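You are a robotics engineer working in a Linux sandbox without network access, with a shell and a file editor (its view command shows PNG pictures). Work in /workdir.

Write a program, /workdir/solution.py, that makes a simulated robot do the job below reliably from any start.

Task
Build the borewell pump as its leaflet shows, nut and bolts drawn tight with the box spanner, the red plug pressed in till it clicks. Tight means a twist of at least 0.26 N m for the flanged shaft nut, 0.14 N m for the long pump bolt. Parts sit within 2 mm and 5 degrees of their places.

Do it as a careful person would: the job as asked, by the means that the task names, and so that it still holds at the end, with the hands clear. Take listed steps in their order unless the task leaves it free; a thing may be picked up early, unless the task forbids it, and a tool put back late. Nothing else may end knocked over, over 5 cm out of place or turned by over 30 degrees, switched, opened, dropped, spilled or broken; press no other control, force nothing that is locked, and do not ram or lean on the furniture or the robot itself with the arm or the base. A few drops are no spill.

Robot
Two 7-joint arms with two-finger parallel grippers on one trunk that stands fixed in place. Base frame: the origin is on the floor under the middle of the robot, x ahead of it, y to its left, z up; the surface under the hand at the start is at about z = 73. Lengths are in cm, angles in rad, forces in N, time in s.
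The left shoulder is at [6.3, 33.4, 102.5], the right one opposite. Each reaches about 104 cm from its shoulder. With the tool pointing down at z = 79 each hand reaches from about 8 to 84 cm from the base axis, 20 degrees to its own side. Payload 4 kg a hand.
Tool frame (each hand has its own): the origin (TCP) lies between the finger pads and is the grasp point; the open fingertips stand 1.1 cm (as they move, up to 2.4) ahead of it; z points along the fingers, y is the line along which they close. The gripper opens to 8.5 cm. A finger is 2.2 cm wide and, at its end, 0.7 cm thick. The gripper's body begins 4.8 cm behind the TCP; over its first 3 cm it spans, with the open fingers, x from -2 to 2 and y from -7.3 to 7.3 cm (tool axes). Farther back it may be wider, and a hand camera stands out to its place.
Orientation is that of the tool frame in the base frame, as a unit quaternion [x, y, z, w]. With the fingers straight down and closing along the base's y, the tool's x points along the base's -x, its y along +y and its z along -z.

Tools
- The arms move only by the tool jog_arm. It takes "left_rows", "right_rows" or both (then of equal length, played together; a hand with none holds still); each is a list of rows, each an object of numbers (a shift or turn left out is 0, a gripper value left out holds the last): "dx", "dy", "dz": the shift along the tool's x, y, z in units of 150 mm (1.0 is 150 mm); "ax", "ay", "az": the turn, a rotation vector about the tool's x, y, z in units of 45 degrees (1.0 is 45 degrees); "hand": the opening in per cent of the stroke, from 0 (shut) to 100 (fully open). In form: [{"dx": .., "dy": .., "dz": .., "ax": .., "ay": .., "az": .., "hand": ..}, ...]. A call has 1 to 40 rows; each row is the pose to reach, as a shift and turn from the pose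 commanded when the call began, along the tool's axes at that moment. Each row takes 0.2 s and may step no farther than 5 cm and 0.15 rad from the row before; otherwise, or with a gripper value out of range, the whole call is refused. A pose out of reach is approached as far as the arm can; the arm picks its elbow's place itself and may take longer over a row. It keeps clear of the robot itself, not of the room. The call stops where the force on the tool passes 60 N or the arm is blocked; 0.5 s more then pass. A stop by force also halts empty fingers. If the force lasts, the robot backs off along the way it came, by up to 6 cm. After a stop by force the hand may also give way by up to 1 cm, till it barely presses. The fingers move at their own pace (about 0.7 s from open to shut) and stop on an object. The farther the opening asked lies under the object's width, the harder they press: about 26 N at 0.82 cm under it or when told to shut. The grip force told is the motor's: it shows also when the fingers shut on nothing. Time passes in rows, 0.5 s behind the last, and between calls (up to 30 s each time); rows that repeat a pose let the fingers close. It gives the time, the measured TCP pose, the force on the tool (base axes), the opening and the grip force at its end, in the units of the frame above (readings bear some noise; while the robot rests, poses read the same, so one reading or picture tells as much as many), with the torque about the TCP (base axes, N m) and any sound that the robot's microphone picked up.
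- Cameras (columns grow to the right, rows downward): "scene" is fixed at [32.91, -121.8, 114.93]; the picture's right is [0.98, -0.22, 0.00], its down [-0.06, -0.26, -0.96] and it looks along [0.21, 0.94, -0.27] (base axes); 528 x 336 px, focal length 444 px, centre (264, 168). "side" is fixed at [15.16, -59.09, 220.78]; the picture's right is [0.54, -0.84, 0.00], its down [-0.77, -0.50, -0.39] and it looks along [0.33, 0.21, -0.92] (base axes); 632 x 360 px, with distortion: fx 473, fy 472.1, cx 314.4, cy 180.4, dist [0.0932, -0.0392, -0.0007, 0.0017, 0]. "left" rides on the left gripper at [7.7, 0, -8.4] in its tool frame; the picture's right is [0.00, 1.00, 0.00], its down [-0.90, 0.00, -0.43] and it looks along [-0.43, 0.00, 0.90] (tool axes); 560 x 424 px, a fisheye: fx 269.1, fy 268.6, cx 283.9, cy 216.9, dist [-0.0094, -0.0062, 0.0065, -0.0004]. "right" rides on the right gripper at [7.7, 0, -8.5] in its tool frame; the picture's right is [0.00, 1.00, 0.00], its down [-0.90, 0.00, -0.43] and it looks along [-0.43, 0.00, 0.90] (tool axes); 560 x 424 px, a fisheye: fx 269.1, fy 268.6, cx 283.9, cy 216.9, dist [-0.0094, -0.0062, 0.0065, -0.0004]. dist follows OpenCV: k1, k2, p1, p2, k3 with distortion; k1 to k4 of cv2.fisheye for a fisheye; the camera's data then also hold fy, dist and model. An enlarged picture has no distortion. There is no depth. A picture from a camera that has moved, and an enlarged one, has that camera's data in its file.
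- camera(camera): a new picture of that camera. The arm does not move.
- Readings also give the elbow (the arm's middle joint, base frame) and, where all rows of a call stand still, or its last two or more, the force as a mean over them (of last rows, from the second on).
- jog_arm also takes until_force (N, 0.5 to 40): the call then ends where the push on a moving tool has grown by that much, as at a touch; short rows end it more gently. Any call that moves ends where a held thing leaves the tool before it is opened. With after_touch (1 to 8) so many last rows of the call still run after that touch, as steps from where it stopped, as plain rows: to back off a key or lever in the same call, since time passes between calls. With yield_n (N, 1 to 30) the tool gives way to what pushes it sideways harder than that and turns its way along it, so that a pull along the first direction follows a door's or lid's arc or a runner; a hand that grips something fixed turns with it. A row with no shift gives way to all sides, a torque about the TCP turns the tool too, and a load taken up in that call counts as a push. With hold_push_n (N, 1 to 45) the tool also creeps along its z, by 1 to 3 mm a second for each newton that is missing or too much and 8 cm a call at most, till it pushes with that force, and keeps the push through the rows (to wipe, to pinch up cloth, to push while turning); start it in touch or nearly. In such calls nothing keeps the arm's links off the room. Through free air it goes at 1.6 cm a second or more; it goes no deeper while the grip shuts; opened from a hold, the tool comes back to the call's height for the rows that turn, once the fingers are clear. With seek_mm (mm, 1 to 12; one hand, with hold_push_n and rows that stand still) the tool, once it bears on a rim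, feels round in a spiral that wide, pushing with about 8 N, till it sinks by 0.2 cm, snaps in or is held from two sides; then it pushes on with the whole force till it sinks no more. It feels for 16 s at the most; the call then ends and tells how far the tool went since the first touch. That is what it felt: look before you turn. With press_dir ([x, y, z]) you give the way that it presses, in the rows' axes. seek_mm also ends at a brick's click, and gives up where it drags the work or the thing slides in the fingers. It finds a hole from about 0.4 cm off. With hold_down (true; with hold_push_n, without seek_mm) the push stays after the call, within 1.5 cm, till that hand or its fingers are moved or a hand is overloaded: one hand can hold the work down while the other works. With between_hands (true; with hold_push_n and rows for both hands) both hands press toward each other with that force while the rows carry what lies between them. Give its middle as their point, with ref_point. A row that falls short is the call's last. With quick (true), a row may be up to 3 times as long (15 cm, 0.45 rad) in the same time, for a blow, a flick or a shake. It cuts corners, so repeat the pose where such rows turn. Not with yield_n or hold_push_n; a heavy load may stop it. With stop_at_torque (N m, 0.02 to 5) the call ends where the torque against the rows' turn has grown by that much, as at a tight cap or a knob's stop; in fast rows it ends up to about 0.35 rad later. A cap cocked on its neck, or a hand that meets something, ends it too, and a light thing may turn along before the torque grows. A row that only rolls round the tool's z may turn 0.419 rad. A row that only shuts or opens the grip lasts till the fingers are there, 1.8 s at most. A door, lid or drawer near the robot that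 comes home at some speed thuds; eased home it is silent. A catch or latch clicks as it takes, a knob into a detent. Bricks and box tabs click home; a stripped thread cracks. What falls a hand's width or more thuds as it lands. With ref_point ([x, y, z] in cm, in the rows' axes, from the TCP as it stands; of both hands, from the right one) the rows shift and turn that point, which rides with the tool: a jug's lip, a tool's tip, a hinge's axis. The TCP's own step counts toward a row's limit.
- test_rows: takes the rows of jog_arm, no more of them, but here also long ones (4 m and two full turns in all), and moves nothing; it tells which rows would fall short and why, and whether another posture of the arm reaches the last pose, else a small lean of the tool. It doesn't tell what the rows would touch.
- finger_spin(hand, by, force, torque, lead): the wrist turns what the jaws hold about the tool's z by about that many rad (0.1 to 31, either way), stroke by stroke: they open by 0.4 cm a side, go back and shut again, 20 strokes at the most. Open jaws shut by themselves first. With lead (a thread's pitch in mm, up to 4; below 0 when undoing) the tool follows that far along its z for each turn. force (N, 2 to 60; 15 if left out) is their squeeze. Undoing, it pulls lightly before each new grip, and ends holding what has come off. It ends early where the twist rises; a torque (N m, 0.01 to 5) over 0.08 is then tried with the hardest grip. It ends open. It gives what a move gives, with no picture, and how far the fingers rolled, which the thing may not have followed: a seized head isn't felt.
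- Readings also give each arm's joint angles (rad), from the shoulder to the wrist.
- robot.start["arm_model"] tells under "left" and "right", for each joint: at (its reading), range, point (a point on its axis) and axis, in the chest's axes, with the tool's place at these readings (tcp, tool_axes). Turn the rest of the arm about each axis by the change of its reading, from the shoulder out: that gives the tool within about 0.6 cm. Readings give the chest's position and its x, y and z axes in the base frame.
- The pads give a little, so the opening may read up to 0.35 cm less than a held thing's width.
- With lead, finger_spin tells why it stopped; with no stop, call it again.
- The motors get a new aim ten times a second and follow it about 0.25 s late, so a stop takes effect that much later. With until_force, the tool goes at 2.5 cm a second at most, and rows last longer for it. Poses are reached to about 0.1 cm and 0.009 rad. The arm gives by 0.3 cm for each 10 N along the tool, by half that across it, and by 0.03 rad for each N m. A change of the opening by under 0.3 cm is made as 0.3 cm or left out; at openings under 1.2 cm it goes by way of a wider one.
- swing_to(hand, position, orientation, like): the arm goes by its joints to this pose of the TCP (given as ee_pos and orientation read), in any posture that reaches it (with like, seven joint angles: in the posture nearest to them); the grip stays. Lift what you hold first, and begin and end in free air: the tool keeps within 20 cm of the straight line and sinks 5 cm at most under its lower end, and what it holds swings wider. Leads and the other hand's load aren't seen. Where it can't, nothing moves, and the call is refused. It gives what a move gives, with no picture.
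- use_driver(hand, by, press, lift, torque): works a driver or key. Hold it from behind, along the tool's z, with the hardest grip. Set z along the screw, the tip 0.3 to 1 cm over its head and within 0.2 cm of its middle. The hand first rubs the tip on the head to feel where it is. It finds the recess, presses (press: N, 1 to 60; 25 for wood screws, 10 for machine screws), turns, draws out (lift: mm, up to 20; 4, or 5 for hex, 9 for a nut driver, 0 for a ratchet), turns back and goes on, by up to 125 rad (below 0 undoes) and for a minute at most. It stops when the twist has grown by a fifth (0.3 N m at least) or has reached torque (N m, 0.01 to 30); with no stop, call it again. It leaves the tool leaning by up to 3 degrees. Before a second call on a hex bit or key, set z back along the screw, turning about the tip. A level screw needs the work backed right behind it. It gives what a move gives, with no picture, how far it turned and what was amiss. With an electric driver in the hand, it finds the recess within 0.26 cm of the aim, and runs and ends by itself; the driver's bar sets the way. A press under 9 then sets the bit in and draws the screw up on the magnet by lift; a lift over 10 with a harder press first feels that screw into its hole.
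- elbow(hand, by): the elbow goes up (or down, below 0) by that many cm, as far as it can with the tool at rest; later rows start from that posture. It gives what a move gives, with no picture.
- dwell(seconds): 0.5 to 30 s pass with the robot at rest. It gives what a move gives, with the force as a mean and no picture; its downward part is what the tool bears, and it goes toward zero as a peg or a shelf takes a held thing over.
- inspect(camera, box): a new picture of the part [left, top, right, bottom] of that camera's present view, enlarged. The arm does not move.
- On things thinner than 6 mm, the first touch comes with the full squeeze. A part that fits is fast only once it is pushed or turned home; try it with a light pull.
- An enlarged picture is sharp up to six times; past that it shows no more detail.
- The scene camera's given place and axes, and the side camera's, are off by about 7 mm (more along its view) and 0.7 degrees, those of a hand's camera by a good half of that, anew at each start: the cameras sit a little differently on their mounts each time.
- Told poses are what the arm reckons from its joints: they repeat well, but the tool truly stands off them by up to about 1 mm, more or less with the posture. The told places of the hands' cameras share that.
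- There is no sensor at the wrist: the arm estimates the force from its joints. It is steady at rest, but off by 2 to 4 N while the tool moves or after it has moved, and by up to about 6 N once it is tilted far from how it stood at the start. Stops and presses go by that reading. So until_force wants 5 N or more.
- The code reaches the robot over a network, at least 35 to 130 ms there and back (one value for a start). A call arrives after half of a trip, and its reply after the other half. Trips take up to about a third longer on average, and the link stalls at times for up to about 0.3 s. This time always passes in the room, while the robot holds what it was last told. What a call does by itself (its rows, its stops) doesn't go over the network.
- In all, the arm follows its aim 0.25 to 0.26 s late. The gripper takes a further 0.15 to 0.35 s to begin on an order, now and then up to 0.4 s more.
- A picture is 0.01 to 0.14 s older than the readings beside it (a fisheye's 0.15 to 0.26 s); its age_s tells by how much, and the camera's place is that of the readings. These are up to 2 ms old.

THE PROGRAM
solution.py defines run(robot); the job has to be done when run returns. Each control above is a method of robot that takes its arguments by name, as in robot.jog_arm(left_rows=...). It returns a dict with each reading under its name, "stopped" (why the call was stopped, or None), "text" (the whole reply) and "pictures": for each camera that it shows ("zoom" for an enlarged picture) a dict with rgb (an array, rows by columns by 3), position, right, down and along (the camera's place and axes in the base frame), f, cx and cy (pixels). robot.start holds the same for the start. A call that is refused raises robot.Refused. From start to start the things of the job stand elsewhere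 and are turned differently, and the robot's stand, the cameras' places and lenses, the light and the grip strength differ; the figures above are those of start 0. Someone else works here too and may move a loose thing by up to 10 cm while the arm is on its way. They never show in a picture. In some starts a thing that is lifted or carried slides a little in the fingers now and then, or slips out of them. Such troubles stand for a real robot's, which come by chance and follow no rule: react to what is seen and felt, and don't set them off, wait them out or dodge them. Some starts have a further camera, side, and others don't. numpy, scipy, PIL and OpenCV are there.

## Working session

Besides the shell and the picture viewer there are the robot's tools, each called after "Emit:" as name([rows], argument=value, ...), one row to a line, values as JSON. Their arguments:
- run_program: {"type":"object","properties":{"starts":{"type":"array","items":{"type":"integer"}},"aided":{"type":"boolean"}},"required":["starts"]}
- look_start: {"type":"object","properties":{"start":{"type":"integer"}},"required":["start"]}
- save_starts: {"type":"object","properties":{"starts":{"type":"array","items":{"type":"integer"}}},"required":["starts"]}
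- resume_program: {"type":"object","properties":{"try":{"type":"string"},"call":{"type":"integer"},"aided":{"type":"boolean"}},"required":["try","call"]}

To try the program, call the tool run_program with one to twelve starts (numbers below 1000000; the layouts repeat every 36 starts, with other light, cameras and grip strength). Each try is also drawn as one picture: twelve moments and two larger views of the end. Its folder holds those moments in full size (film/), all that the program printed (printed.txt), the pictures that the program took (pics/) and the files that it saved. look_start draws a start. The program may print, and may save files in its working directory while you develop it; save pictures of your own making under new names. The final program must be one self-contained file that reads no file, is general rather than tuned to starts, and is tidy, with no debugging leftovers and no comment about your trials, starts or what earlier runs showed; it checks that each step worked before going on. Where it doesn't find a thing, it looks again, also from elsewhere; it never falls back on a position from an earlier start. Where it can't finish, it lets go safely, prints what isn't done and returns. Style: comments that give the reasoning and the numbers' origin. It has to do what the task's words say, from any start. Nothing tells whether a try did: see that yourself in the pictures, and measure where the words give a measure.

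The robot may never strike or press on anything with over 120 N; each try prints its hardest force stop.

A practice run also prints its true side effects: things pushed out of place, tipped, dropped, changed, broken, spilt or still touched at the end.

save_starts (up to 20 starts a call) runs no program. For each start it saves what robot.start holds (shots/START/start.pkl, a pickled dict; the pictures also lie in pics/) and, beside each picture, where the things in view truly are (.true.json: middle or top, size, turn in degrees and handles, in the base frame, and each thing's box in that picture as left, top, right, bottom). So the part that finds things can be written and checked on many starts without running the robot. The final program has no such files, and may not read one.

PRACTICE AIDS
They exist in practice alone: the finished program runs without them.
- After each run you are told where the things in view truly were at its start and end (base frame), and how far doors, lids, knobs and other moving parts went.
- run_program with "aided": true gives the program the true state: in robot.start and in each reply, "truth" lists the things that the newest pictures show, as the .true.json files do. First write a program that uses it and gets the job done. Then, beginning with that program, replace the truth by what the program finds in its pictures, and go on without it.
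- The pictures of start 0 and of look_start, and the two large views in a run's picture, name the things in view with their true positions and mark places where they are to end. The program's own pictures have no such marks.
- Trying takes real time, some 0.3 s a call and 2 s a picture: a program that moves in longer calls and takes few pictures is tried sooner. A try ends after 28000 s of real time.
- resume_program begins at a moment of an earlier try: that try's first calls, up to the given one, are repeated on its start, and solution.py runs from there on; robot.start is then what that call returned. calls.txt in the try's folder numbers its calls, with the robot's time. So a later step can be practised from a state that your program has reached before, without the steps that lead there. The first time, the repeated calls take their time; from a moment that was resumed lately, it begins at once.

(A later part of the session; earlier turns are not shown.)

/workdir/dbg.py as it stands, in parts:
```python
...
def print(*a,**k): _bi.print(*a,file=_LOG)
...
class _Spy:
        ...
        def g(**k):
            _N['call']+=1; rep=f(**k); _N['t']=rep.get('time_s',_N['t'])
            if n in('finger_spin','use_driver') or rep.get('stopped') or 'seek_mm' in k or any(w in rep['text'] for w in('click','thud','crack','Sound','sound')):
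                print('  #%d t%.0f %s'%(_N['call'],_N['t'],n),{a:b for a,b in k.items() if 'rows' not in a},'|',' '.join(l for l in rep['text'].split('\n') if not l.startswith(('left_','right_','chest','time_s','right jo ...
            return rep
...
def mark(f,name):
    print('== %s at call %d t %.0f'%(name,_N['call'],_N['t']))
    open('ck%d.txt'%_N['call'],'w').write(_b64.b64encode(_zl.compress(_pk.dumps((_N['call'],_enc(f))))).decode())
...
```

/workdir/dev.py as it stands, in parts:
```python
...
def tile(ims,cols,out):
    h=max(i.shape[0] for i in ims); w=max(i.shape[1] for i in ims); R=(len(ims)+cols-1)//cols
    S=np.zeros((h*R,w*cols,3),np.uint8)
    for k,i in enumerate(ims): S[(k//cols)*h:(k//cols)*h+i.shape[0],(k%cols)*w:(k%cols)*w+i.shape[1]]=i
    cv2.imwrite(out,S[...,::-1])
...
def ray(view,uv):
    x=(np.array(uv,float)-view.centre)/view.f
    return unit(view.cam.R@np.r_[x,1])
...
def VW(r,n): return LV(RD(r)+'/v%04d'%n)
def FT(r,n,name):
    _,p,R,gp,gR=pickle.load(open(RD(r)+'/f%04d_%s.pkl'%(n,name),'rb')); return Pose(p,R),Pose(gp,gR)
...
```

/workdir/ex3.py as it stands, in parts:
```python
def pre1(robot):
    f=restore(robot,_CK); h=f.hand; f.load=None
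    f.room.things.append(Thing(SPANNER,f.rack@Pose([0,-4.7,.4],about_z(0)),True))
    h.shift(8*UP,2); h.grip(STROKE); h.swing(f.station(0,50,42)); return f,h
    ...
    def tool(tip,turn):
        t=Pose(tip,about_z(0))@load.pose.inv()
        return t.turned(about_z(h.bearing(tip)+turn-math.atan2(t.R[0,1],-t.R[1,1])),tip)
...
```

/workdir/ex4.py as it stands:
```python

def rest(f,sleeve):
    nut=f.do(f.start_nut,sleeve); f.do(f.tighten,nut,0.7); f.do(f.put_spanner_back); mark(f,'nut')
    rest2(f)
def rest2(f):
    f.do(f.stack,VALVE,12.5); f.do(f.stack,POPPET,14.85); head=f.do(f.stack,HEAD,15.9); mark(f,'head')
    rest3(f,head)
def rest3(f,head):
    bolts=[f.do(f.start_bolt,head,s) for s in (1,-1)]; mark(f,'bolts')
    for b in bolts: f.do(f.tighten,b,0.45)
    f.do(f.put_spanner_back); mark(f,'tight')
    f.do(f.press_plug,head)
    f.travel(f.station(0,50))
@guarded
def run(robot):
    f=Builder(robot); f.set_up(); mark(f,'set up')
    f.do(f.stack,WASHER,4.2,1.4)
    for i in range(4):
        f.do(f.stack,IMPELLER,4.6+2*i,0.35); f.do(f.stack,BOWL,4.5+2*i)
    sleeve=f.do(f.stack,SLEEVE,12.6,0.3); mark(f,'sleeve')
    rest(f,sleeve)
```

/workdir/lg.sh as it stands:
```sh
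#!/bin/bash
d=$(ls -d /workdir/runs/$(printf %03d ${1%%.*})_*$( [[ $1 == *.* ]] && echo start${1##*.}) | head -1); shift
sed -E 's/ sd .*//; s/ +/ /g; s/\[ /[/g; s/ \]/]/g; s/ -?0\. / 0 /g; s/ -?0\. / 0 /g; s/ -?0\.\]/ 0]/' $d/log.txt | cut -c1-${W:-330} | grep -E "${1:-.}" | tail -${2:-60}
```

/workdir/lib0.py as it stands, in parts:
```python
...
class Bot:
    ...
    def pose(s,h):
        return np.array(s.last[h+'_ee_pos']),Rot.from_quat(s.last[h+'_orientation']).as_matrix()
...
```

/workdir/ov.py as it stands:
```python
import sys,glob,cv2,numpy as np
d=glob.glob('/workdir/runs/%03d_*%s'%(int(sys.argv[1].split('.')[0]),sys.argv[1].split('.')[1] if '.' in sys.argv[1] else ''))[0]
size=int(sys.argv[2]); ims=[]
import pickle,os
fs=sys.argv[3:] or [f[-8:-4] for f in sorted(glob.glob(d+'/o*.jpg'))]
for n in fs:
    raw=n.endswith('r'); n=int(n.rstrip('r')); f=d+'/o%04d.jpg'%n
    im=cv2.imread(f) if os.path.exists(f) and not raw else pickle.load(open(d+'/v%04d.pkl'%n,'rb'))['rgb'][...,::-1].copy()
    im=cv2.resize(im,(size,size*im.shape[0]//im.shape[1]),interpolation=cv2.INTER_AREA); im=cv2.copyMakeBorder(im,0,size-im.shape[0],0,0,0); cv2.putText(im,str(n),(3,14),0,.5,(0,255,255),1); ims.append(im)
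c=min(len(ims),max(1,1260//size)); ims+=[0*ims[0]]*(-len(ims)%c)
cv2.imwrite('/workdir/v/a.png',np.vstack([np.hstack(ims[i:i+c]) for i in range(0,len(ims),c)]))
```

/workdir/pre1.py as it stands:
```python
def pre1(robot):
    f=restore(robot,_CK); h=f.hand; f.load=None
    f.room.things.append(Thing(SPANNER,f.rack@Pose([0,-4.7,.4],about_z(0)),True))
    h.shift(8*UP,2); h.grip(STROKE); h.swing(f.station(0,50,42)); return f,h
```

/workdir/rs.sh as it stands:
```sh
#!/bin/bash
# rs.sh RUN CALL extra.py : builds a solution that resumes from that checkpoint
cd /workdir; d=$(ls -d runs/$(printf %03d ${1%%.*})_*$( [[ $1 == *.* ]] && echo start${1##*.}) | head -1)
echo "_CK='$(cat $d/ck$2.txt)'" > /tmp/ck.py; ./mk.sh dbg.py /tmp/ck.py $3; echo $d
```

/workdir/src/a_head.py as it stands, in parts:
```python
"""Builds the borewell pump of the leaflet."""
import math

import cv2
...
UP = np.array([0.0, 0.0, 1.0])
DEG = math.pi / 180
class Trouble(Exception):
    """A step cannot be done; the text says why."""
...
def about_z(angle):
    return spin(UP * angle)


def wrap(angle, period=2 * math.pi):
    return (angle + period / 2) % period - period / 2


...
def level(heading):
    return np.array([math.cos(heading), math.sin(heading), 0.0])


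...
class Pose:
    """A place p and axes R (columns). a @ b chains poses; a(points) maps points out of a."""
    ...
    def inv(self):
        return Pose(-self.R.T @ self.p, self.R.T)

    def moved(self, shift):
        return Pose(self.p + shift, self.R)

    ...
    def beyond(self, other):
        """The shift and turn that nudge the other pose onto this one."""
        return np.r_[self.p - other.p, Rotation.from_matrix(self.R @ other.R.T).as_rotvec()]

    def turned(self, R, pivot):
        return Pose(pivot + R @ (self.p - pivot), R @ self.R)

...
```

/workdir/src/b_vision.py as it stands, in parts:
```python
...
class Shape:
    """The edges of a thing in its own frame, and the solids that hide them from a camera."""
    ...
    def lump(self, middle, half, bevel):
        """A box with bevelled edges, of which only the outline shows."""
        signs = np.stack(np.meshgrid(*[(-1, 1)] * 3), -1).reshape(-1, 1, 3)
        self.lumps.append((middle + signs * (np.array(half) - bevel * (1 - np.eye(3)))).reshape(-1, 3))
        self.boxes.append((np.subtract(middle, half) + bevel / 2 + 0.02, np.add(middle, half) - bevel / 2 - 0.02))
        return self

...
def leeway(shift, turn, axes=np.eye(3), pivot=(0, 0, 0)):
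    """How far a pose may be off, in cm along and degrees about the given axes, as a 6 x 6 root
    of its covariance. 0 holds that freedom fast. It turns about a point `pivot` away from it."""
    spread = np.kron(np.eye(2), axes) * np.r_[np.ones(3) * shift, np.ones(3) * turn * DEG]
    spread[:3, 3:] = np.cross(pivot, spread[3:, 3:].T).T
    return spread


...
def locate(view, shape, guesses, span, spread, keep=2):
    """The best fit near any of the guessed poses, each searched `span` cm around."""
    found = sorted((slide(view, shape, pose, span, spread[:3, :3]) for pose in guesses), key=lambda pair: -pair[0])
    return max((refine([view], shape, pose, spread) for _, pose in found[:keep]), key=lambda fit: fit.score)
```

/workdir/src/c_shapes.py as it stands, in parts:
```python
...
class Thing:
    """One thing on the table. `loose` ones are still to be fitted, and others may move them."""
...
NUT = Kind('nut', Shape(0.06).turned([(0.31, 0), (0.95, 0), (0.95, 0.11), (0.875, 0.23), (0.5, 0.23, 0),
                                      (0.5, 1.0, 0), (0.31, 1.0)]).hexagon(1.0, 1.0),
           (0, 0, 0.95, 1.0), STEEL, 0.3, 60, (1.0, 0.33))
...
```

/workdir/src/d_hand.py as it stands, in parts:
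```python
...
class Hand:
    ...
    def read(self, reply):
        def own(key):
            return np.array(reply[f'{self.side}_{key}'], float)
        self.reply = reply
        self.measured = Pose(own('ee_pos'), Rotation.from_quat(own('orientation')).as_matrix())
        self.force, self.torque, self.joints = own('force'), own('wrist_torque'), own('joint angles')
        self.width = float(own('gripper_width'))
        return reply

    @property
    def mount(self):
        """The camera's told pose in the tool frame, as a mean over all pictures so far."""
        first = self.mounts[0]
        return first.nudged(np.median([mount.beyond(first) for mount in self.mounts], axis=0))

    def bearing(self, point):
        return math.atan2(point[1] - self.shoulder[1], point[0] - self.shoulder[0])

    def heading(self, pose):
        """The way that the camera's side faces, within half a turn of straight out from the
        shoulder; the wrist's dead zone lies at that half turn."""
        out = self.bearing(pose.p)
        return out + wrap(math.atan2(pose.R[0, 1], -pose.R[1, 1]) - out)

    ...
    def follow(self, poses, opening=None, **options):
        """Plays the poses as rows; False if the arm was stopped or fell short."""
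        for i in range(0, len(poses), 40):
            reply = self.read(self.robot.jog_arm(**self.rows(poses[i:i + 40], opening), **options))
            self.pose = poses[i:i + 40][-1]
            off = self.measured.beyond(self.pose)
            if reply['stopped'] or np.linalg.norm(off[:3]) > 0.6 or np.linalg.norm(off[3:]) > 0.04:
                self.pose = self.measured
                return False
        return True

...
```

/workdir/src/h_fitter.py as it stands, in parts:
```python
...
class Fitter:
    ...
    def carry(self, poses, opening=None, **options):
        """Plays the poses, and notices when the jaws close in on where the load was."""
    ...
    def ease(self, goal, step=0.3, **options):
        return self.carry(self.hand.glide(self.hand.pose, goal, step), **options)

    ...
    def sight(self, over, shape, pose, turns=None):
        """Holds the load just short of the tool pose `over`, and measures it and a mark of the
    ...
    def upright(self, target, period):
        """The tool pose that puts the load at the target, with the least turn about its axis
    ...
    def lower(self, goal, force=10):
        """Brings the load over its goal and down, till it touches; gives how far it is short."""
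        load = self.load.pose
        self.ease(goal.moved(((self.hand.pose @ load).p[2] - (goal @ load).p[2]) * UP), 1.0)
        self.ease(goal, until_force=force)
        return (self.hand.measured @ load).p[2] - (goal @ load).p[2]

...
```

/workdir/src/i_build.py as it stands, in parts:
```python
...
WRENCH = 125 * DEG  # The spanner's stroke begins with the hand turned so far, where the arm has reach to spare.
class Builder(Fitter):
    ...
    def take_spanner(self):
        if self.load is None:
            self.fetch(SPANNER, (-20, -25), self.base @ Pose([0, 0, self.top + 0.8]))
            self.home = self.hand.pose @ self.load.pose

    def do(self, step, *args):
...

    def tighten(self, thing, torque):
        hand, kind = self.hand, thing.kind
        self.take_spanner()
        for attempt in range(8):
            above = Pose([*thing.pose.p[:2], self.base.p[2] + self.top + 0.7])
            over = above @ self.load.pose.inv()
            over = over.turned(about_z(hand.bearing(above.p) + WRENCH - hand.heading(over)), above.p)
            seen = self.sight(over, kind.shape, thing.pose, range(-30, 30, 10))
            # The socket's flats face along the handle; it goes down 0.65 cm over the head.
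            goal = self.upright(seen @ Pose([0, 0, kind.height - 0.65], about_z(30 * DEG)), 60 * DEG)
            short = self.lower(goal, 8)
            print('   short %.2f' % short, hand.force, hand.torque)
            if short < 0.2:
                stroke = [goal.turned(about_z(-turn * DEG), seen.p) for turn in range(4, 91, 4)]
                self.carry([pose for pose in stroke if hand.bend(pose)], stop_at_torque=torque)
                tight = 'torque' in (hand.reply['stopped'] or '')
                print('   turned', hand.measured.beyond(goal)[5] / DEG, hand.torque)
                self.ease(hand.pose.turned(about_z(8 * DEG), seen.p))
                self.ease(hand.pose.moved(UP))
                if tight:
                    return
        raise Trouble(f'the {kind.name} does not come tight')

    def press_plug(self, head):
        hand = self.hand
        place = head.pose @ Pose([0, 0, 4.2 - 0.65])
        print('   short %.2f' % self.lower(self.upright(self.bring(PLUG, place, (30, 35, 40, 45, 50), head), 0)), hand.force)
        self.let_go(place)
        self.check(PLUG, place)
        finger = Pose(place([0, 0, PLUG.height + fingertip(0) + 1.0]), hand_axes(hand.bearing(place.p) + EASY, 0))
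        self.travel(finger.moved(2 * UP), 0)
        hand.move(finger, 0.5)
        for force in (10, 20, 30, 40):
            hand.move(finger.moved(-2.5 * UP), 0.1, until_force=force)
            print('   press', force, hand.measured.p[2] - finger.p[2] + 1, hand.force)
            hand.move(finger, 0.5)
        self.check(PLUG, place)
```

```bash
cd /workdir && W=260 ./lg.sh 31 . 200 | sed -E 's/; the commanded pose now[^F]*//; s/\{.hand.: .right.*\} \|//' | grep -v pump | sed -n '/== sleeve/,$p'
```

```text
== sleeve at call 201 t 466
 #204 examine NUT 0.53 d [-0.09 0.06 -0.04 0 0 -4.03]
 #210 sight NUT 0.71 d [-0. 0 -0.06 -1.47 0.67 -0.21]
 #210 sight SLEEVE 0.54 d [-0.02 0.07 -0.06 0 0 0]
 short 0.03
 #213 t555 finger_spin  fingers rolled: 17.104 strokes: 6 F [-1.7, -2.0, -1.6] T [0.18, -0.27, 0.1] w 1.65
 z [57.44 -24.98 90.12] -3.035
 #214 t625 finger_spin  fingers rolled: 15.708 strokes: 6 F [-2.1, -2.1, -0.5] T [0.24, -0.42, 0.0] w 1.73
 z [57.51 -25.01 89.85] -3.014
 #215 t662 finger_spin  fingers rolled: 4.73 strokes: 4 stopped: the twist at the wrist rose to the torque asked for F [-0.3, -0.4, -2.5] T [-0.02, -0.12, 0.06] w 1.65
 z [57.44 -25.01 89.8] -0.787
 #218 examine SPANNER 0.48 d [0.11 -0.09 -0.05 0 0 0.79]
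 #224 sight SPANNER 0.77 d [0.09 -0.15 -0.02 -0.29 0.02 0.17]
 #224 sight NUT 0.64 d [-0.01 0.03 -0.03 0 0 13.15]
 short -0.02 [-1.5 0.7 -3.4] [-0.15 -0.57 -0.02]
 #227 t692 jog_arm {'stop_at_torque': 0.7} | stopped in row 10 (right hand): the torque grew by the amount asked; the commanded pose is now the measured one F [-1.5, -1.1, -4.0] T [0.02, -0.56, 0.02] w 1.6
 turned -31.022758857867643 [0.01 -0.56 0.03]
 #233 sight SPANNER 0.77 d [0. -0.01 -0.01 -0.01 0.06 0.03]
 #233 sight NUT 0.65 d [-0. 0.03 -0.03 0 0 -10.07]
 short 0.05 [-2.3 -0.9 -4.6] [0.04 -0.62 0.33]
 #236 t707 jog_arm {'stop_at_torque': 0.7} | stopped in row 10 (right hand): the torque grew by the amount asked; the commanded pose is now the measured one F [-2.8, -2.5, -1.8] T [0.21, -0.55, 0.75] w 1.73
 turned -33.057201204657886 [0.21 -0.51 0.67]
 #242 sight SPANNER 0.77 d [0.01 -0.11 0 -0.55 0.14 0.21]
 #242 sight NUT 0.64 d [-0. 0.02 -0.03 0 0 -30.74]
 short 0.05 [0.2 -0.4 -1.7] [-0.09 -0.2 0.1]
 #245 t720 jog_arm {'stop_at_torque': 0.7} | stopped in row 5 (right hand): the torque grew by the amount asked; the commanded pose is now the measured one F [-1.2, -1.3, -3.5] T [-0.04, -0.45, 0.63] w 1.65
 turned -12.619301367631204 [-0.09 -0.42 0.59]
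 #251 sight SPANNER 0.76 d [0.05 -0.06 0 -0.24 -0.18 0.05]
 #251 sight NUT 0.65 d [-0.02 0.02 -0.04 0 0 -31.04]
 short 0.62 [-1.6 -2. 3.8] [-0.02 -0.3 0.05]
 #257 sight SPANNER 0.77 d [0. 0.01 0 0.08 -0.02 -0.16]
 #257 sight NUT 0.63 d [-0.02 0.05 -0.04 0 0 -30.61]
 #259 t739 jog_arm {'until_force': 8} | stopped in row 3 (right hand): the force on the tool changed by as much as was askedF [-1.3, -1.0, -1.9] T [-0.02, -0.28, 0.13] w 1.6
 short 0.62 [-1.1 -1. -2.2] [-0.02 -0.28 0.14]
 #263 sight SPANNER 0.77 d [-0.02 0.02 0 0.2 0.2 -0.09]
 #263 sight NUT 0.63 d [-0.01 0.01 -0.04 0 0 -31.24]
 #265 t747 jog_arm {'until_force': 8} | stopped in row 5 (right hand): the force on the tool changed by as much as was askedF [-1.7, 0.3, -3.7] T [-0.38, -0.49, 0.17] w 1.6
 short 0.61 [-1.6 0.1 -4.] [-0.4 -0.52 0.17]
 #269 sight SPANNER 0.77 d [-0.01 0.01 0 0.08 0.03 -0.03]
 #269 sight NUT 0.63 d [-0.01 0.01 -0.04 0 0 -31.07]
 short 0.06 [-2.2 0.7 -2.6] [-0.02 -0.61 0.11]
 #272 t757 jog_arm {'stop_at_torque': 0.7} | stopped in row 6 (right hand): the torque grew by the amount asked; the commanded pose is now the measured one F [-0.9, -3.2, -3.6] T [0.16, -0.22, 0.62] w 1.68
 turned -13.817576517768991 [0.15 -0.24 0.5]
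 #278 sight SPANNER 0.77 d [0.02 0.02 0 0.4 0.09 0.22]
 #278 sight NUT 0.64 d [-0.02 0.02 -0.04 0 0 -31.72]
 short 0.11 [-2.9 -0.9 -4.3] [0.05 -0.49 0.18]
 #281 t770 jog_arm {'stop_at_torque': 0.7} | stopped in row 5 (right hand): the torque grew by the amount asked; the commanded pose is now the measured one F [-2.0, -2.3, -3.6] T [-0.19, -0.31, 0.57] w 1.65
 turned -12.565994229173507 [-0.18 -0.32 0.55]
Traceback (most recent call last):
 File "solution.py", line 1340, in run
 try: fn(_Spy(robot))
 ~~^^^^^^^^^^^^^
 File "solution.py", line 1364, in run
 rest(f,sleeve)
 ~~~~^^^^^^^^^^
 File "solution.py", line 1346, in rest
 nut=f.do(f.start_nut,sleeve); f.do(f.tighten,nut,0.7); f.do(f.put_spanner_back); mark(f,'nut')
 ~~~~^^^^^^^^^^^^^^^^^^^
 File "solution.py", line 1229, in do
 return step(*args)
 File "solution.py", line 1263, in tighten
 raise Trouble(f'the {kind.name} does not come tight')
<run_path>.Trouble: the nut does not come tight
```

```bash
cd /workdir && python3 - <<'E'
s=open('src/d_hand.py').read()
s=s.replace('''            if reply['stopped'] or np.linalg.norm(off[:3]) > 0.6 or np.linalg.norm(off[3:]) > 0.04:
                self.pose = self.measured
                return False
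''','''            halted = reply['stopped'] or self.said('stopped in row')
            if halted or np.linalg.norm(off[:3]) > 0.6 or np.linalg.norm(off[3:]) > 0.04 or 'hold_push_n' in options:
                self.pose = self.measured
                return False
''')
s=s.replace('''    @property
    def mount(self):''','''    def said(self, words):
        return words in self.reply['text']

    @property
    def mount(self):''')
open('src/d_hand.py','w').write(s)
E
cat pre1.py > ex3.py; cat >> ex3.py <<'E'
@guarded
def run(robot):
    f,h=pre1(robot); f.__class__=Builder
    f.take_spanner()
    nut=Thing(NUT,f.base@Pose([0,0,13.8])); nut.pose=Pose(nut.pose.p,about_z(-1*DEG))
    for dx,dy in ((0,0),(.1,0),(-.1,0),(0,.1),(0,-.1),(.2,0),(-.2,0),(0,.2),(0,-.2),(.3,0),(0,.3),(0,0)):
        above=Pose(nut.pose.p+1.7*UP,about_z(nut.pose.yaw+30*DEG))
        over=min([above@Pose([0,0,0],about_z(k*60*DEG))@f.load.pose.inv() for k in range(6)],key=lambda p:abs(h.heading(p)-h.bearing(p.p)-WRENCH))
        seen=f.sight(over,NUT.shape,nut.pose,range(-30,30,10)); nut.pose=Pose(nut.pose.p,seen.R)
        off=about_z(h.heading(over))@[dx,dy,0]
        goal=f.upright(seen.moved(off+1.2*UP)@Pose([0,0,0],about_z(30*DEG)),60*DEG)
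        f.lower(goal,10); t0=h.reply['time_s']
        h.follow([goal.turned(about_z(a*DEG),seen.p+off) for a in (0,0,0,4,8,4,0,-4,-8,-4,0,4,8,4,0,-4,-8,-4,0,0)],hold_push_n=8,press_dir=(goal.R.T@-UP).tolist())
        print('TRY',(dx,dy),'tip',about_z(-h.heading(over))@((h.measured@f.load.pose).p-seen.p),h.force,h.reply['time_s']-t0)
        f.ease(h.pose.moved(1.2*UP))
E
./rs.sh 19 243 ex3.py
```

```text
1367 solution.py
runs/019_start7
```

Emit:
resume_program(try="019_start7", call=243)

```text
start 7: the program ran to its end; ended at 910 s after 106 calls; force stops 0; side effects: bw spanner is still touched; picture: runs/032_start7/film.png
truly, at the start (base frame, cm): fibre thrust washer middle [63.7, -3.8, 74.7], turned -90.0 degrees; black stage impeller middle [64.7, 12.1, 74.0], turned 105.0 degrees; cream diffuser bowl middle [60.8, -40.7, 74.2], turned -102.0 degrees; black stage impeller middle [66.9, -17.1, 74.0], turned 158.0 degrees; cream diffuser bowl middle [70.9, -27.1, 74.2], turned 176.0 degrees; black stage impeller middle [51.8, -38.5, 74.0], turned 42.0 degrees; cream diffuser bowl middle [69.4, -40.6, 74.2], turned -176.0 degrees; black stage impeller middle [41.2, -29.0, 74.0], turned -38.0 degrees; cream diffuser bowl middle [51.0, -62.2, 74.2], turned 0.0 degrees; bronze shaft sleeve middle [46.5, -4.6, 73.6], turned 11.0 degrees; grey valve body middle [73.4, -61.7, 74.9], turned -15.0 degrees; blue valve poppet middle [41.8, 3.2, 74.3], turned 63.0 degrees; brass discharge head middle [49.5, -49.7, 75.1], turned -76.0 degrees; flanged shaft nut middle [63.6, -8.4, 74.7], turned -95.0 degrees; long pump bolt middle [71.8, 4.5, 81.7], turned -90.0 degrees; long pump bolt middle [72.2, 0.4, 81.7], turned -90.0 degrees
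truly, at the end (base frame, cm): black stage impeller middle [57.5, -25.0, 84.6], turned 148.0 degrees; cream diffuser bowl middle [57.6, -25.0, 80.8], turned -87.0 degrees; cream diffuser bowl middle [57.6, -24.9, 84.8], turned -179.0 degrees; cream diffuser bowl middle [57.5, -25.0, 82.8], turned -162.0 degrees; cream diffuser bowl middle [57.6, -25.0, 78.8], turned 41.0 degrees; bronze shaft sleeve middle [57.5, -25.0, 86.2], turned -16.0 degrees; grey valve body middle [73.4, -61.7, 74.9], turned -15.0 degrees; blue valve poppet middle [41.8, 3.2, 74.3], turned 63.0 degrees; brass discharge head middle [49.5, -49.7, 75.1], turned -76.0 degrees; flanged shaft nut middle [57.5, -25.0, 87.3], turned 19.0 degrees; long pump bolt middle [71.8, 4.5, 81.7], turned -90.0 degrees; long pump bolt middle [72.2, 0.4, 81.7], turned -90.0 degrees; red dust plug middle [36.7, -45.8, 73.9], turned 15.0 degrees; yellow box spanner middle [57.5, -24.9, 92.3], turned -41.0 degrees; borewell pump leaflet middle [88.0, -21.9, 86.3], turned -89.0 degrees
```

```bash
cd /workdir && W=260 ./lg.sh 32 . 200 | sed -E 's/; the commanded pose now[^F]*//; s/\{.hand.: .right.*\} \|//' | grep -v "sight NUT"
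```

```text
resumed, off by [22.375 -2.335 -3.822 0.023 0.024 -1.206]
 #250 examine SPANNER 0.67 d [-0.01 0.07 -0.11 0 0 0.01]
 #256 sight SPANNER 0.77 d [0.01 -0.03 -0.12 -0.39 -0.3 -0.19]
TRY (0, 0) tip [-0.216 -0.084 0.086] [-2.3 0.4 6.3] 4.699999999999932
 #264 sight SPANNER 0.77 d [0.03 -0.01 0.03 0 -0.19 0.06]
TRY (0.1, 0) tip [-0.16 -0.006 0.087] [-1. -1.5 8.2] 4.600000000000023
 #272 sight SPANNER 0.76 d [0.07 -0.05 0.04 -0.28 -0.41 0.01]
TRY (-0.1, 0) tip [-0.404 -0.082 0.067] [-1.3 -0.9 7.5] 4.600000000000023
 #280 sight SPANNER 0.76 d [-0.06 0.04 0.06 0.24 0.4 0.06]
TRY (0, 0.1) tip [-0.332 -0.024 0.06] [-2.5 -2. 4.2] 4.599999999999909
 #288 sight SPANNER 0.75 d [0.01 0.09 0.08 0.82 0.16 -0.29]
TRY (0, -0.1) tip [-0.26 -0.172 0.104] [-1. -2.9 7.9] 4.7000000000000455
 #296 sight SPANNER 0.75 d [-0.02 -0.09 0.02 -0.84 -0.16 0.19]
TRY (0.2, 0) tip [-0.046 -0.199 0.903] [0.1 -1.5 4.3] 4.600000000000023
 #304 sight SPANNER 0.76 d [-0.12 0.06 0.03 0.48 0.88 0.02]
TRY (-0.2, 0) tip [-0.336 -0.104 0.089] [-3.3 -3.8 6.6] 4.600000000000023
 #312 sight SPANNER 0.74 d [-0.13 0.12 0.07 0.98 1.05 0.13]
TRY (0, 0.2) tip [-0.199 0.069 0.088] [-1.1 -0.9 4.7] 4.699999999999932
 #320 sight SPANNER 0.75 d [0.09 0.11 0.07 0.77 -0.47 -0.14]
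TRY (0, -0.2) tip [-0.177 -0.368 0.921] [-2.2 -0.4 9.4] 4.600000000000023
 #328 sight SPANNER 0.68 d [-0.07 -0.09 -0.08 0.26 1.1 0.33]
TRY (0.3, 0) tip [0.139 -0.123 0.828] [-3.6 -1.3 7.2] 4.7000000000000455
 #336 sight SPANNER 0.75 d [-0.08 0.07 0.13 -0.35 -0.11 -0.2]
TRY (0, 0.3) tip [-0.147 0.008 0.115] [1.3 -0.8 7.6] 4.600000000000023
 #344 sight SPANNER 0.76 d [0.05 0.09 0.06 0.52 -0.39 -0.11]
TRY (0, 0) tip [-0.205 -0.075 0.134] [-2.9 -0.2 8.7] 4.600000000000023
```

```bash
cd /workdir && python3 - <<'E'
s=open('src/i_build.py').read()
a=s.index("    def tighten(self"); b=s.index("    def press_plug")
s=s[:a]+'''    def engage(self, thing):
        """Sets the spanner's socket on a hexagon head; False if it rides on top of it."""
        hand, kind = self.hand, thing.kind
        flats = Pose([0, 0, 0], about_z(30 * DEG))  # The socket's flats face along the handle.
        for _ in range(2):  # The first look may call for a turn of the hand; then it looks again.
            above = Pose([*thing.pose.p[:2], self.base.p[2] + self.top + 0.7], thing.pose.R) @ flats
            over = min((above @ Pose([0, 0, 0], about_z(turn * DEG)) @ self.load.pose.inv() for turn in range(0, 360, 60)),
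                       key=lambda pose: abs(hand.heading(pose) - hand.bearing(pose.p) - WRENCH))
            seen = self.sight(over, kind.shape, thing.pose, range(-30, 30, 10))
            turn, thing.pose = wrap(seen.yaw - thing.pose.yaw, kind.period), Pose(thing.pose.p, seen.R)
            if abs(turn) < 8 * DEG:
                break
        start = self.upright(seen.moved((kind.height + 0.2) * UP) @ flats, kind.period)
        self.lower(start)
        # Rocked to and fro under a light push, it slides down its chamfer from 2 mm off.
        self.carry([start.turned(about_z(8 * DEG * math.sin(i * math.pi / 4)), seen.p) for i in range(21)],
                   hold_push_n=8, press_dir=(-UP @ start.R).tolist())
        sunk = start.p[2] - hand.pose.p[2] - 0.2
        print('   sunk %.2f' % sunk)
        self.ease(hand.pose.moved(0.25 * UP))
        return sunk > 0.5

    def wrench(self, torque, least):
        """One stroke of the spanner, as far as the arm reaches; True if the twist held it up."""
        hand = self.hand
        start, axis = hand.pose, (hand.pose @ self.load.pose).p
        turned, stalled = 0, -math.inf
        for _ in range(5):
            stroke = [start.turned(about_z(-turn * DEG), axis) for turn in np.arange(turned + 4, 100, 4)]
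            stroke = list(itertools.takewhile(hand.bend, stroke))
            if not stroke:
                break
            self.carry(stroke, stop_at_torque=torque)
            held, twist = hand.said('torque grew'), hand.torque[2]
            reached = -hand.measured.beyond(start)[5] / DEG
            turned = reached - 12  # So far back the jaws and the socket's play unwind.
            self.ease(start.turned(about_z(-turned * DEG), axis))
            print('   reached %.1f twist %.2f' % (reached, twist - hand.torque[2]), held)
            if not held:
                break
            # A stop may be noise. It is true if it comes again at the same place, with a twist that lasts.
            if reached < stalled + 6 and twist - hand.torque[2] > least:
                return True
            stalled = reached
        return False

    def tighten(self, thing, torque, least):
        self.take_spanner()
        for attempt in range(10):
            tight = self.engage(thing) and self.wrench(torque, least)
            self.ease(self.hand.pose.moved(1.2 * UP))
            if tight:
                return
        raise Trouble(f'the {thing.kind.name} does not come tight')

'''+s[b:]
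open('src/i_build.py','w').write(s)
s=open('src/a_head.py').read().replace("import math\n","import itertools\nimport math\n",1); open('src/a_head.py','w').write(s)
s=open('ex4.py').read()
s=s.replace("f.tighten,nut,0.7","f.tighten,nut,0.9,0.4").replace("f.tighten,b,0.45","f.tighten,b,0.55,0.25")
open('ex4.py','w').write(s)
open('ex3.py','w').write(open('pre1.py').read()+s[:s.index('@guarded')]+'''
@guarded
def run(robot):
    f,h=pre1(robot); f.__class__=Builder; print(f.top,[k.name for k in f.wanted],[(t.kind.name,t.loose) for t in f.room.things])
    nut=Thing(NUT,f.base@Pose([0,0,13.8]))
    f.do(f.tighten,nut,0.9,0.4); f.do(f.put_spanner_back); mark(f,'nut')
    rest2(f)
''')
E
./rs.sh 19 243 ex3.py
```

```text
1405 solution.py
runs/019_start7
```

Emit:
resume_program(try="019_start7", call=243)

```text
start 7: the program ran to its end; ended at 918 s after 115 calls; force stops 0; side effects: bw spanner is still touched; picture: runs/033_start7/film.png
truly, at the start (base frame, cm): fibre thrust washer middle [63.7, -3.8, 74.7], turned -90.0 degrees; black stage impeller middle [64.7, 12.1, 74.0], turned 105.0 degrees; cream diffuser bowl middle [60.8, -40.7, 74.2], turned -102.0 degrees; black stage impeller middle [66.9, -17.1, 74.0], turned 158.0 degrees; cream diffuser bowl middle [70.9, -27.1, 74.2], turned 176.0 degrees; black stage impeller middle [51.8, -38.5, 74.0], turned 42.0 degrees; cream diffuser bowl middle [69.4, -40.6, 74.2], turned -176.0 degrees; black stage impeller middle [41.2, -29.0, 74.0], turned -38.0 degrees; cream diffuser bowl middle [51.0, -62.2, 74.2], turned 0.0 degrees; bronze shaft sleeve middle [46.5, -4.6, 73.6], turned 11.0 degrees; grey valve body middle [73.4, -61.7, 74.9], turned -15.0 degrees; blue valve poppet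 middle [41.8, 3.2, 74.3], turned 63.0 degrees; brass discharge head middle [49.5, -49.7, 75.1], turned -76.0 degrees; flanged shaft nut middle [63.6, -8.4, 74.7], turned -95.0 degrees; long pump bolt middle [71.8, 4.5, 81.7], turned -90.0 degrees; long pump bolt middle [72.2, 0.4, 81.7], turned -90.0 degrees
truly, at the end (base frame, cm): black stage impeller middle [57.5, -25.0, 84.6], turned 144.0 degrees; cream diffuser bowl middle [57.6, -25.0, 80.8], turned -87.0 degrees; cream diffuser bowl middle [57.6, -24.9, 84.8], turned -179.0 degrees; cream diffuser bowl middle [57.5, -25.0, 82.8], turned -162.0 degrees; cream diffuser bowl middle [57.6, -25.0, 78.8], turned 41.0 degrees; bronze shaft sleeve middle [57.5, -25.0, 86.2], turned -21.0 degrees; grey valve body middle [73.4, -61.7, 74.9], turned -15.0 degrees; blue valve poppet middle [41.8, 3.2, 74.3], turned 63.0 degrees; brass discharge head middle [49.5, -49.7, 75.1], turned -76.0 degrees; flanged shaft nut middle [57.5, -25.0, 87.3], turned -8.0 degrees; long pump bolt middle [71.8, 4.5, 81.7], turned -90.0 degrees; long pump bolt middle [72.2, 0.4, 81.7], turned -90.0 degrees; red dust plug middle [36.7, -45.8, 73.9], turned 15.0 degrees; yellow box spanner middle [57.4, -24.7, 93.4], turned -68.0 degrees; borewell pump leaflet middle [88.0, -21.9, 86.3], turned -89.0 degrees
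EXC Trouble('the nut does not come tight')
```

```bash
cd /workdir && sed -i "s#| cut -c1#| sed -E 's/; the commanded pose now[^F]*//; s/\\\\{.hand.: .right.*\\\\} \\\\|//; s/stopped in row ([0-9]+) .right hand.:/STOP r\\\\1/; s/the force on the tool changed by as much as was asked/force /; s/, .press_dir.[^}]*//' | cut -c1#" lg.sh && W=220 ./lg.sh 33 . 200
```

```text
resumed, off by [22.375 -2.335 -3.822 0.023 0.024 -1.206]
14.8 ['valve body', 'head', 'poppet', 'plug', 'nut'] [('base', False), ('leaflet', False), ('rack', False), ('tray', False), ('bolt', True), ('bolt', True), ('valve body', True), ('head', True), ('poppet', True), ('plug'
 #250 examine SPANNER 0.66 d [-0. 0.09 -0.11 0 0 0.02]
 #256 sight SPANNER 0.77 d [0.14 -0.08 -0.04 -0.17 -0.38 0]
 #256 sight NUT 0.64 d [-0.02 0 -0.02 0 0 -0.3]
 sunk 0.93
 #262 t758 jog_arm {'stop_at_torque': 0.9} | STOP r13 the torque grew by the amount asked; the commanded pose is now the measured one F [-3.0, -3.6, -1.5] T [0.23, -0.49, 0.49] w 1.65
 reached 47.3 twist 0.28 False
 #268 sight SPANNER 0.73 d [0.02 -0.13 -0.14 0.09 1.53 0.99]
 #268 sight NUT 0.66 d [-0.06 0.03 -0.04 0 0 21.81]
 #271 sight SPANNER 0.71 d [0.02 0.01 -0.01 0.7 -0.17 -0.92]
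 #271 sight NUT 0.62 d [-0.02 0.04 -0.04 0 0 -0.03]
 sunk 0.29
 #281 sight SPANNER 0.71 d [-0.01 0 0 -0.31 -0.05 -0.05]
 #281 sight NUT 0.61 d [0.01 0.05 -0.04 0 0 0.19]
 sunk 0.31
 #291 sight SPANNER 0.71 d [-0. 0.1 0.04 0.74 0.03 0]
 #291 sight NUT 0.61 d [0. 0.05 -0.04 0 0 0.11]
 sunk 0.32
 #301 sight SPANNER 0.72 d [-0.03 0.08 0.04 0.55 0.2 0.05]
 #301 sight NUT 0.59 d [-0.03 0.04 -0.04 0 0 0.6]
 sunk 0.32
 #311 sight SPANNER 0.72 d [-0.06 0.16 0.06 1.14 0.36 -0.16]
 #311 sight NUT 0.58 d [0.02 0.06 -0.04 0 0 -0.45]
 sunk 0.30
 #321 sight SPANNER 0.70 d [-0.05 0.14 0.06 1.08 0.38 0.05]
 #321 sight NUT 0.58 d [0.01 0.04 -0.03 0 0 -0.51]
 sunk 0.32
 #331 sight SPANNER 0.70 d [-0.09 0.07 0.05 0.52 0.58 -0.03]
 #331 sight NUT 0.62 d [0. 0.08 -0.03 0 0 0.85]
 sunk 0.30
 #341 sight SPANNER 0.72 d [0.01 0 0 0.31 0.22 0.5]
 #341 sight NUT 0.61 d [0. 0.05 -0.03 0 0 0.48]
 sunk 0.32
 #351 sight SPANNER 0.72 d [-0. 0.02 0.05 -0.15 -0.02 0.24]
 #351 sight NUT 0.61 d [0.02 0.06 -0.02 0 0 0.05]
 sunk 0.31
Traceback (most recent call last):
 File "solution.py", line 1377, in run
 try: fn(_Spy(robot))
 ~~^^^^^^^^^^^^^
 File "solution.py", line 1404, in run
 f.do(f.tighten,nut,0.9,0.4); f.do(f.put_spanner_back); mark(f,'nut')
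 ~~~~^^^^^^^^^^^^^^^^^^^^^^^
 File "solution.py", line 1234, in do
 return step(*args)
 File "solution.py", line 1300, in tighten
 raise Trouble(f'the {thing.kind.name} does not come tight')
<run_path>.Trouble: the nut does not come tight
```

```bash
cd /workdir && python3 ov.py 33 420 256 271 351; python3 - <<'E'
from dev import *
for n in (256,268,271,281,311,351):
    v=VW(33,n); s,_=FT(33,n,'SPANNER'); nt,_=FT(33,n,'NUT'); h=v.tool.inv()@s
    print(n,'held',h.p,'axis',h.R[:,2],'nut',nt.p,'tip',s.p,'heading %.0f'%(math.atan2(v.tool.R[0,1],-v.tool.R[1,1])/DEG),'lean %.1f'%(180-v.tool.tilt/DEG))
E
```

```text
256 held [3.393 0.002 8.922] axis [-0.416 -0.001 -0.909] nut [ 57.426 -24.996  86.81 ] tip [ 59.514 -26.197  88.523] heading 150 lean 24.6
268 held [ 3.373 -0.102  9.085] axis [-0.437  0.012 -0.899] nut [ 57.387 -24.965  86.791] tip [ 59.315 -26.206  88.356] heading 149 lean 24.8
271 held [ 3.382 -0.078  9.092] axis [-0.447  0.005 -0.895] nut [ 57.426 -24.947  86.792] tip [ 58.209 -27.085  88.521] heading 111 lean 26.0
281 held [ 3.381 -0.088  9.093] axis [-0.442  0.006 -0.897] nut [ 57.459 -24.938  86.783] tip [ 58.248 -26.936  88.463] heading 111 lean 26.5
311 held [ 3.627 -0.038  8.806] axis [-0.48  -0.001 -0.877] nut [ 57.465 -24.936  86.79 ] tip [ 58.192 -26.78   88.545] heading 112 lean 27.3
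351 held [ 3.78  -0.071  8.539] axis [-0.512  0.007 -0.859] nut [ 57.468 -24.936  86.804] tip [ 58.218 -27.038  88.583] heading 112 lean 31.2
```

View /workdir/v/a.png

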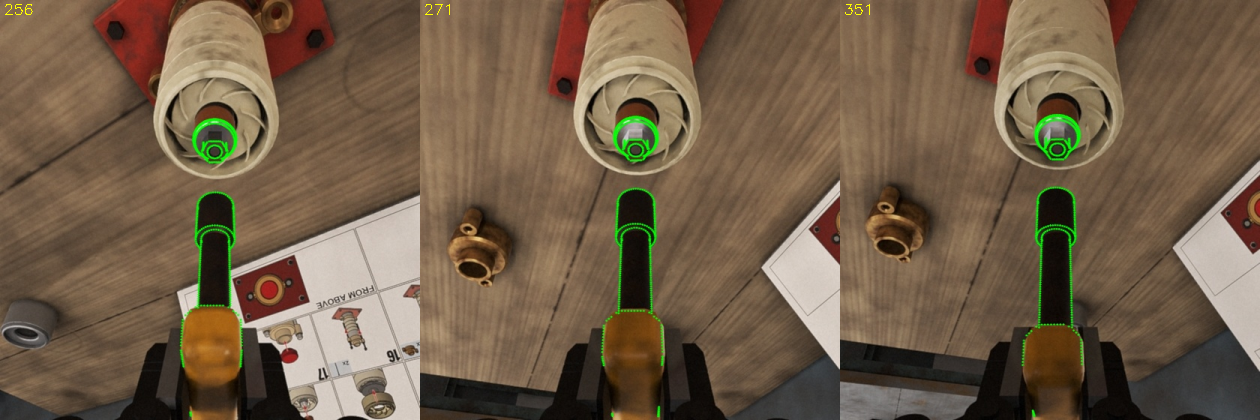

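```bash
cd /workdir && cat > /tmp/a.py <<'E'
from dev import *
cases=[(33,256,.04),(33,271,.17),(33,281,.19),(33,311,.18),(33,351,.19),(32,256,.02),(32,288,.0),(32,344,-.02)]
def tube(): return Shape(0.1).turned([(0.5, 0, 0), (0.83, 0), (0.83, 2.2), (0.6, 2.2), (0.6, 7.8, 0), (0.5, 7.8, 0)])
def nolump():
    s=tube(); s.boxes.append((np.array([-3.3,-.9,7.7]),np.array([3.3,.9,9.6]))); return s
M={'none':nolump()}
for hx in (3.1,3.2,3.3):
  for b in (.3,.4,.5,.6): M['%.1f %.1f'%(hx,b)]=tube().lump((0,0,8.7),(hx,.8,.9),b)
for name,s in M.items():
    out=[];sc=[]
    for r,n,e in cases:
        v=VW(r,n); g,_=FT(r,n,'SPANNER'); ray=g.p-v.cam.p; t=g.moved(ray*e/ray[2])
        pivot=t([0,0,7.3]); hd=math.atan2(v.tool.R[0,1],-v.tool.R[1,1])
        f=locate(v,s,[t],0.3,leeway([0.4,0.1,0.3],[2,5,5],about_z(hd),pivot-t.p)); out.append(f.pose.p[2]-t.p[2]); sc.append(f.score)
    print(name,np.round(out,2),'%.3f'%np.mean(sc))
ims=[]
for r,n in((33,256),(33,271),(33,351)):
    v=VW(r,n); ims+= [cv2.resize(v.rgb[380:560,190:370],(360,360),interpolation=cv2.INTER_CUBIC)]
tile(ims,3,'v/a.png')
E
python3 -c "exec(open('/tmp/a.py').read())"
```

```text
none [ 0.01  0.04  0.05  0.01 -0.03  0.03  0.03  0.03] 0.732
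3.1 0.3 [-0.09 -0.13 -0.12 -0.11 -0.1  -0.09 -0.    0.02] 0.722
3.1 0.4 [-0.02  0.   -0.15 -0.08 -0.08 -0.    0.02  0.03] 0.722
3.1 0.5 [ 0.06 -0.03 -0.05 -0.04 -0.05  0.08  0.1   0.1 ] 0.666
3.1 0.6 [ 0.13  0.03  0.02  0.04 -0.01  0.15  0.    0.03] 0.660
3.2 0.3 [-0.11  0.04 -0.02 -0.12 -0.12 -0.1  -0.06 -0.  ] 0.720
3.2 0.4 [-0.04 -0.17 -0.16 -0.14 -0.08 -0.02  0.    0.02] 0.733
3.2 0.5 [ 0.05 -0.07 -0.09 -0.04 -0.1   0.07  0.08  0.05] 0.685
3.2 0.6 [ 0.12  0.02  0.01  0.   -0.04  0.15  0.16  0.11] 0.663
3.3 0.3 [-0.15 -0.01 -0.02  0.   -0.04 -0.13 -0.07 -0.06] 0.706
3.3 0.4 [-0.06 -0.17 -0.19  0.01 -0.   -0.04 -0.02  0.01] 0.741
3.3 0.5 [ 0.02 -0.09 -0.09 -0.12 -0.11  0.05  0.06  0.05] 0.693
3.3 0.6 [ 0.1   0.01 -0.01  0.   -0.05  0.12  0.11  0.06] 0.666
```

```bash
cd /workdir && cat > /tmp/a.py <<'E'
from dev import *
cases=[(33,256,.04),(33,271,.17),(33,281,.19),(33,311,.18),(33,351,.19),(32,256,.02),(32,288,.0),(32,344,-.02)]
def tube(r1=.83,r2=.6,L=2.2): return Shape(0.1).turned([(0.5, 0, 0), (r1, 0), (r1, L), (r2, L), (r2, 7.8, 0), (0.5, 7.8, 0)])
def nolump(*a):
    s=tube(*a); s.boxes.append((np.array([-3.3,-.9,7.7]),np.array([3.3,.9,9.6]))); return s
for a in ((.83,.6,2.2),(.84,.6,2.2),(.82,.6,2.2),(.83,.59,2.2),(.83,.61,2.2),(.85,.6,2.2)):
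  s=nolump(*a)
  for off in (-.4,0,.4):
    out=[];sc=[];tl=[]
    for r,n,e in cases:
        v=VW(r,n); g,_=FT(r,n,'SPANNER'); ray=g.p-v.cam.p; t=g.moved(ray*e/ray[2]); g=t.moved(ray*off/ray[2])
        pivot=t([0,0,7.3]); hd=math.atan2(v.tool.R[0,1],-v.tool.R[1,1])
        f=locate(v,s,[g],0.3,leeway([0.4,0.1,0.3],[2,5,5],about_z(hd),pivot-t.p)); out.append(f.pose.p[2]-t.p[2]); sc.append(f.score); tl.append((f.pose.R[:,2]-t.R[:,2])@level(hd)/DEG)
    print(a,off,np.round(out,2),'%.3f'%np.mean(sc),np.round(tl,1))
E
python3 -c "exec(open('/tmp/a.py').read())"
```

```text
(0.83, 0.6, 2.2) -0.4 [-0.12 -0.12 -0.13 -0.14 -0.19 -0.09 -0.11 -0.11] 0.715 [-0.5 -0.1 -0.3 -0.2  0.  -0.5 -0.2 -0.6]
(0.83, 0.6, 2.2) 0 [ 0.01  0.04  0.05  0.01 -0.03  0.03  0.03  0.03] 0.732 [-0.   0.5  0.4  0.4  0.8 -0.1  0.4 -0. ]
(0.83, 0.6, 2.2) 0.4 [0.1  0.13 0.15 0.11 0.1  0.12 0.13 0.12] 0.723 [0.4 1.2 1.  0.9 1.7 0.3 0.8 0.5]
(0.84, 0.6, 2.2) -0.4 [-0.18 -0.15 -0.16 -0.17 -0.21 -0.16 -0.16 -0.16] 0.767 [-0.6 -0.1 -0.3 -0.2  0.  -0.6 -0.3 -0.7]
(0.84, 0.6, 2.2) 0 [-0.09 -0.05 -0.05 -0.07 -0.1  -0.06 -0.07 -0.06] 0.773 [-0.2  0.4  0.2  0.2  0.6 -0.3  0.1 -0.2]
(0.84, 0.6, 2.2) 0.4 [-0.01  0.03  0.04  0.01 -0.01  0.01  0.01  0.02] 0.755 [0.1 1.  0.7 0.6 1.2 0.1 0.5 0.2]
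(0.82, 0.6, 2.2) -0.4 [-0.09 -0.14 -0.21 -0.16 -0.24 -0.08 -0.09 -0.08] 0.640 [-0.5 -0.2 -0.4 -0.3 -0.2 -0.6 -0.3 -0.6]
(0.82, 0.6, 2.2) 0 [0.11 0.14 0.14 0.09 0.05 0.13 0.13 0.12] 0.684 [0.2 0.6 0.5 0.5 1.1 0.1 0.6 0.3]
(0.82, 0.6, 2.2) 0.4 [0.22 0.27 0.29 0.24 0.17 0.23 0.24 0.22] 0.699 [ 0.7  1.5  1.5  1.4 -3.   0.6  1.1  0.8]
(0.83, 0.59, 2.2) -0.4 [-0.05 -0.03 -0.04 -0.05 -0.09 -0.04 -0.06 -0.04] 0.768 [-0.2  0.3  0.1  0.2  0.5 -0.3 -0.  -0.3]
(0.83, 0.59, 2.2) 0 [0.04 0.07 0.07 0.05 0.   0.06 0.05 0.06] 0.786 [0.1 0.7 0.5 0.6 1.  0.1 0.4 0.1]
(0.83, 0.59, 2.2) 0.4 [0.11 0.14 0.15 0.12 0.08 0.13 0.12 0.12] 0.780 [0.4 1.2 1.  1.  1.5 0.4 0.8 0.5]
(0.83, 0.61, 2.2) -0.4 [-0.15 -0.19 -0.21 -0.23 -0.27 -0.14 -0.14 -0.15] 0.655 [-0.7 -0.4 -0.6 -0.6 -0.4 -0.7 -0.4 -0.8]
(0.83, 0.61, 2.2) 0 [0.02 0.07 0.06 0.04 0.01 0.02 0.04 0.04] 0.690 [ 0.   0.8  0.5  0.6  1.2 -0.1  0.4  0.1]
(0.83, 0.61, 2.2) 0.4 [0.14 0.19 0.21 0.16 0.2  0.12 0.14 0.13] 0.683 [ 0.6  1.5  1.3  1.3 -2.   0.4  0.9  0.6]
(0.85, 0.6, 2.2) -0.4 [-0.25 -0.22 -0.21 -0.23 -0.26 -0.23 -0.24 -0.21] 0.797 [-0.7 -0.1 -0.3 -0.3  0.  -0.8 -0.4 -0.8]
(0.85, 0.6, 2.2) 0 [-0.17 -0.14 -0.13 -0.15 -0.17 -0.16 -0.16 -0.14] 0.795 [-0.4  0.3  0.1  0.1  0.4 -0.4 -0.1 -0.4]
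(0.85, 0.6, 2.2) 0.4 [-0.1  -0.07  0.   -0.08 -0.05 -0.08 -0.09 -0.06] 0.771 [-0.1  0.8 -2.6  0.5 -2.1 -0.1  0.3 -0. ]
```

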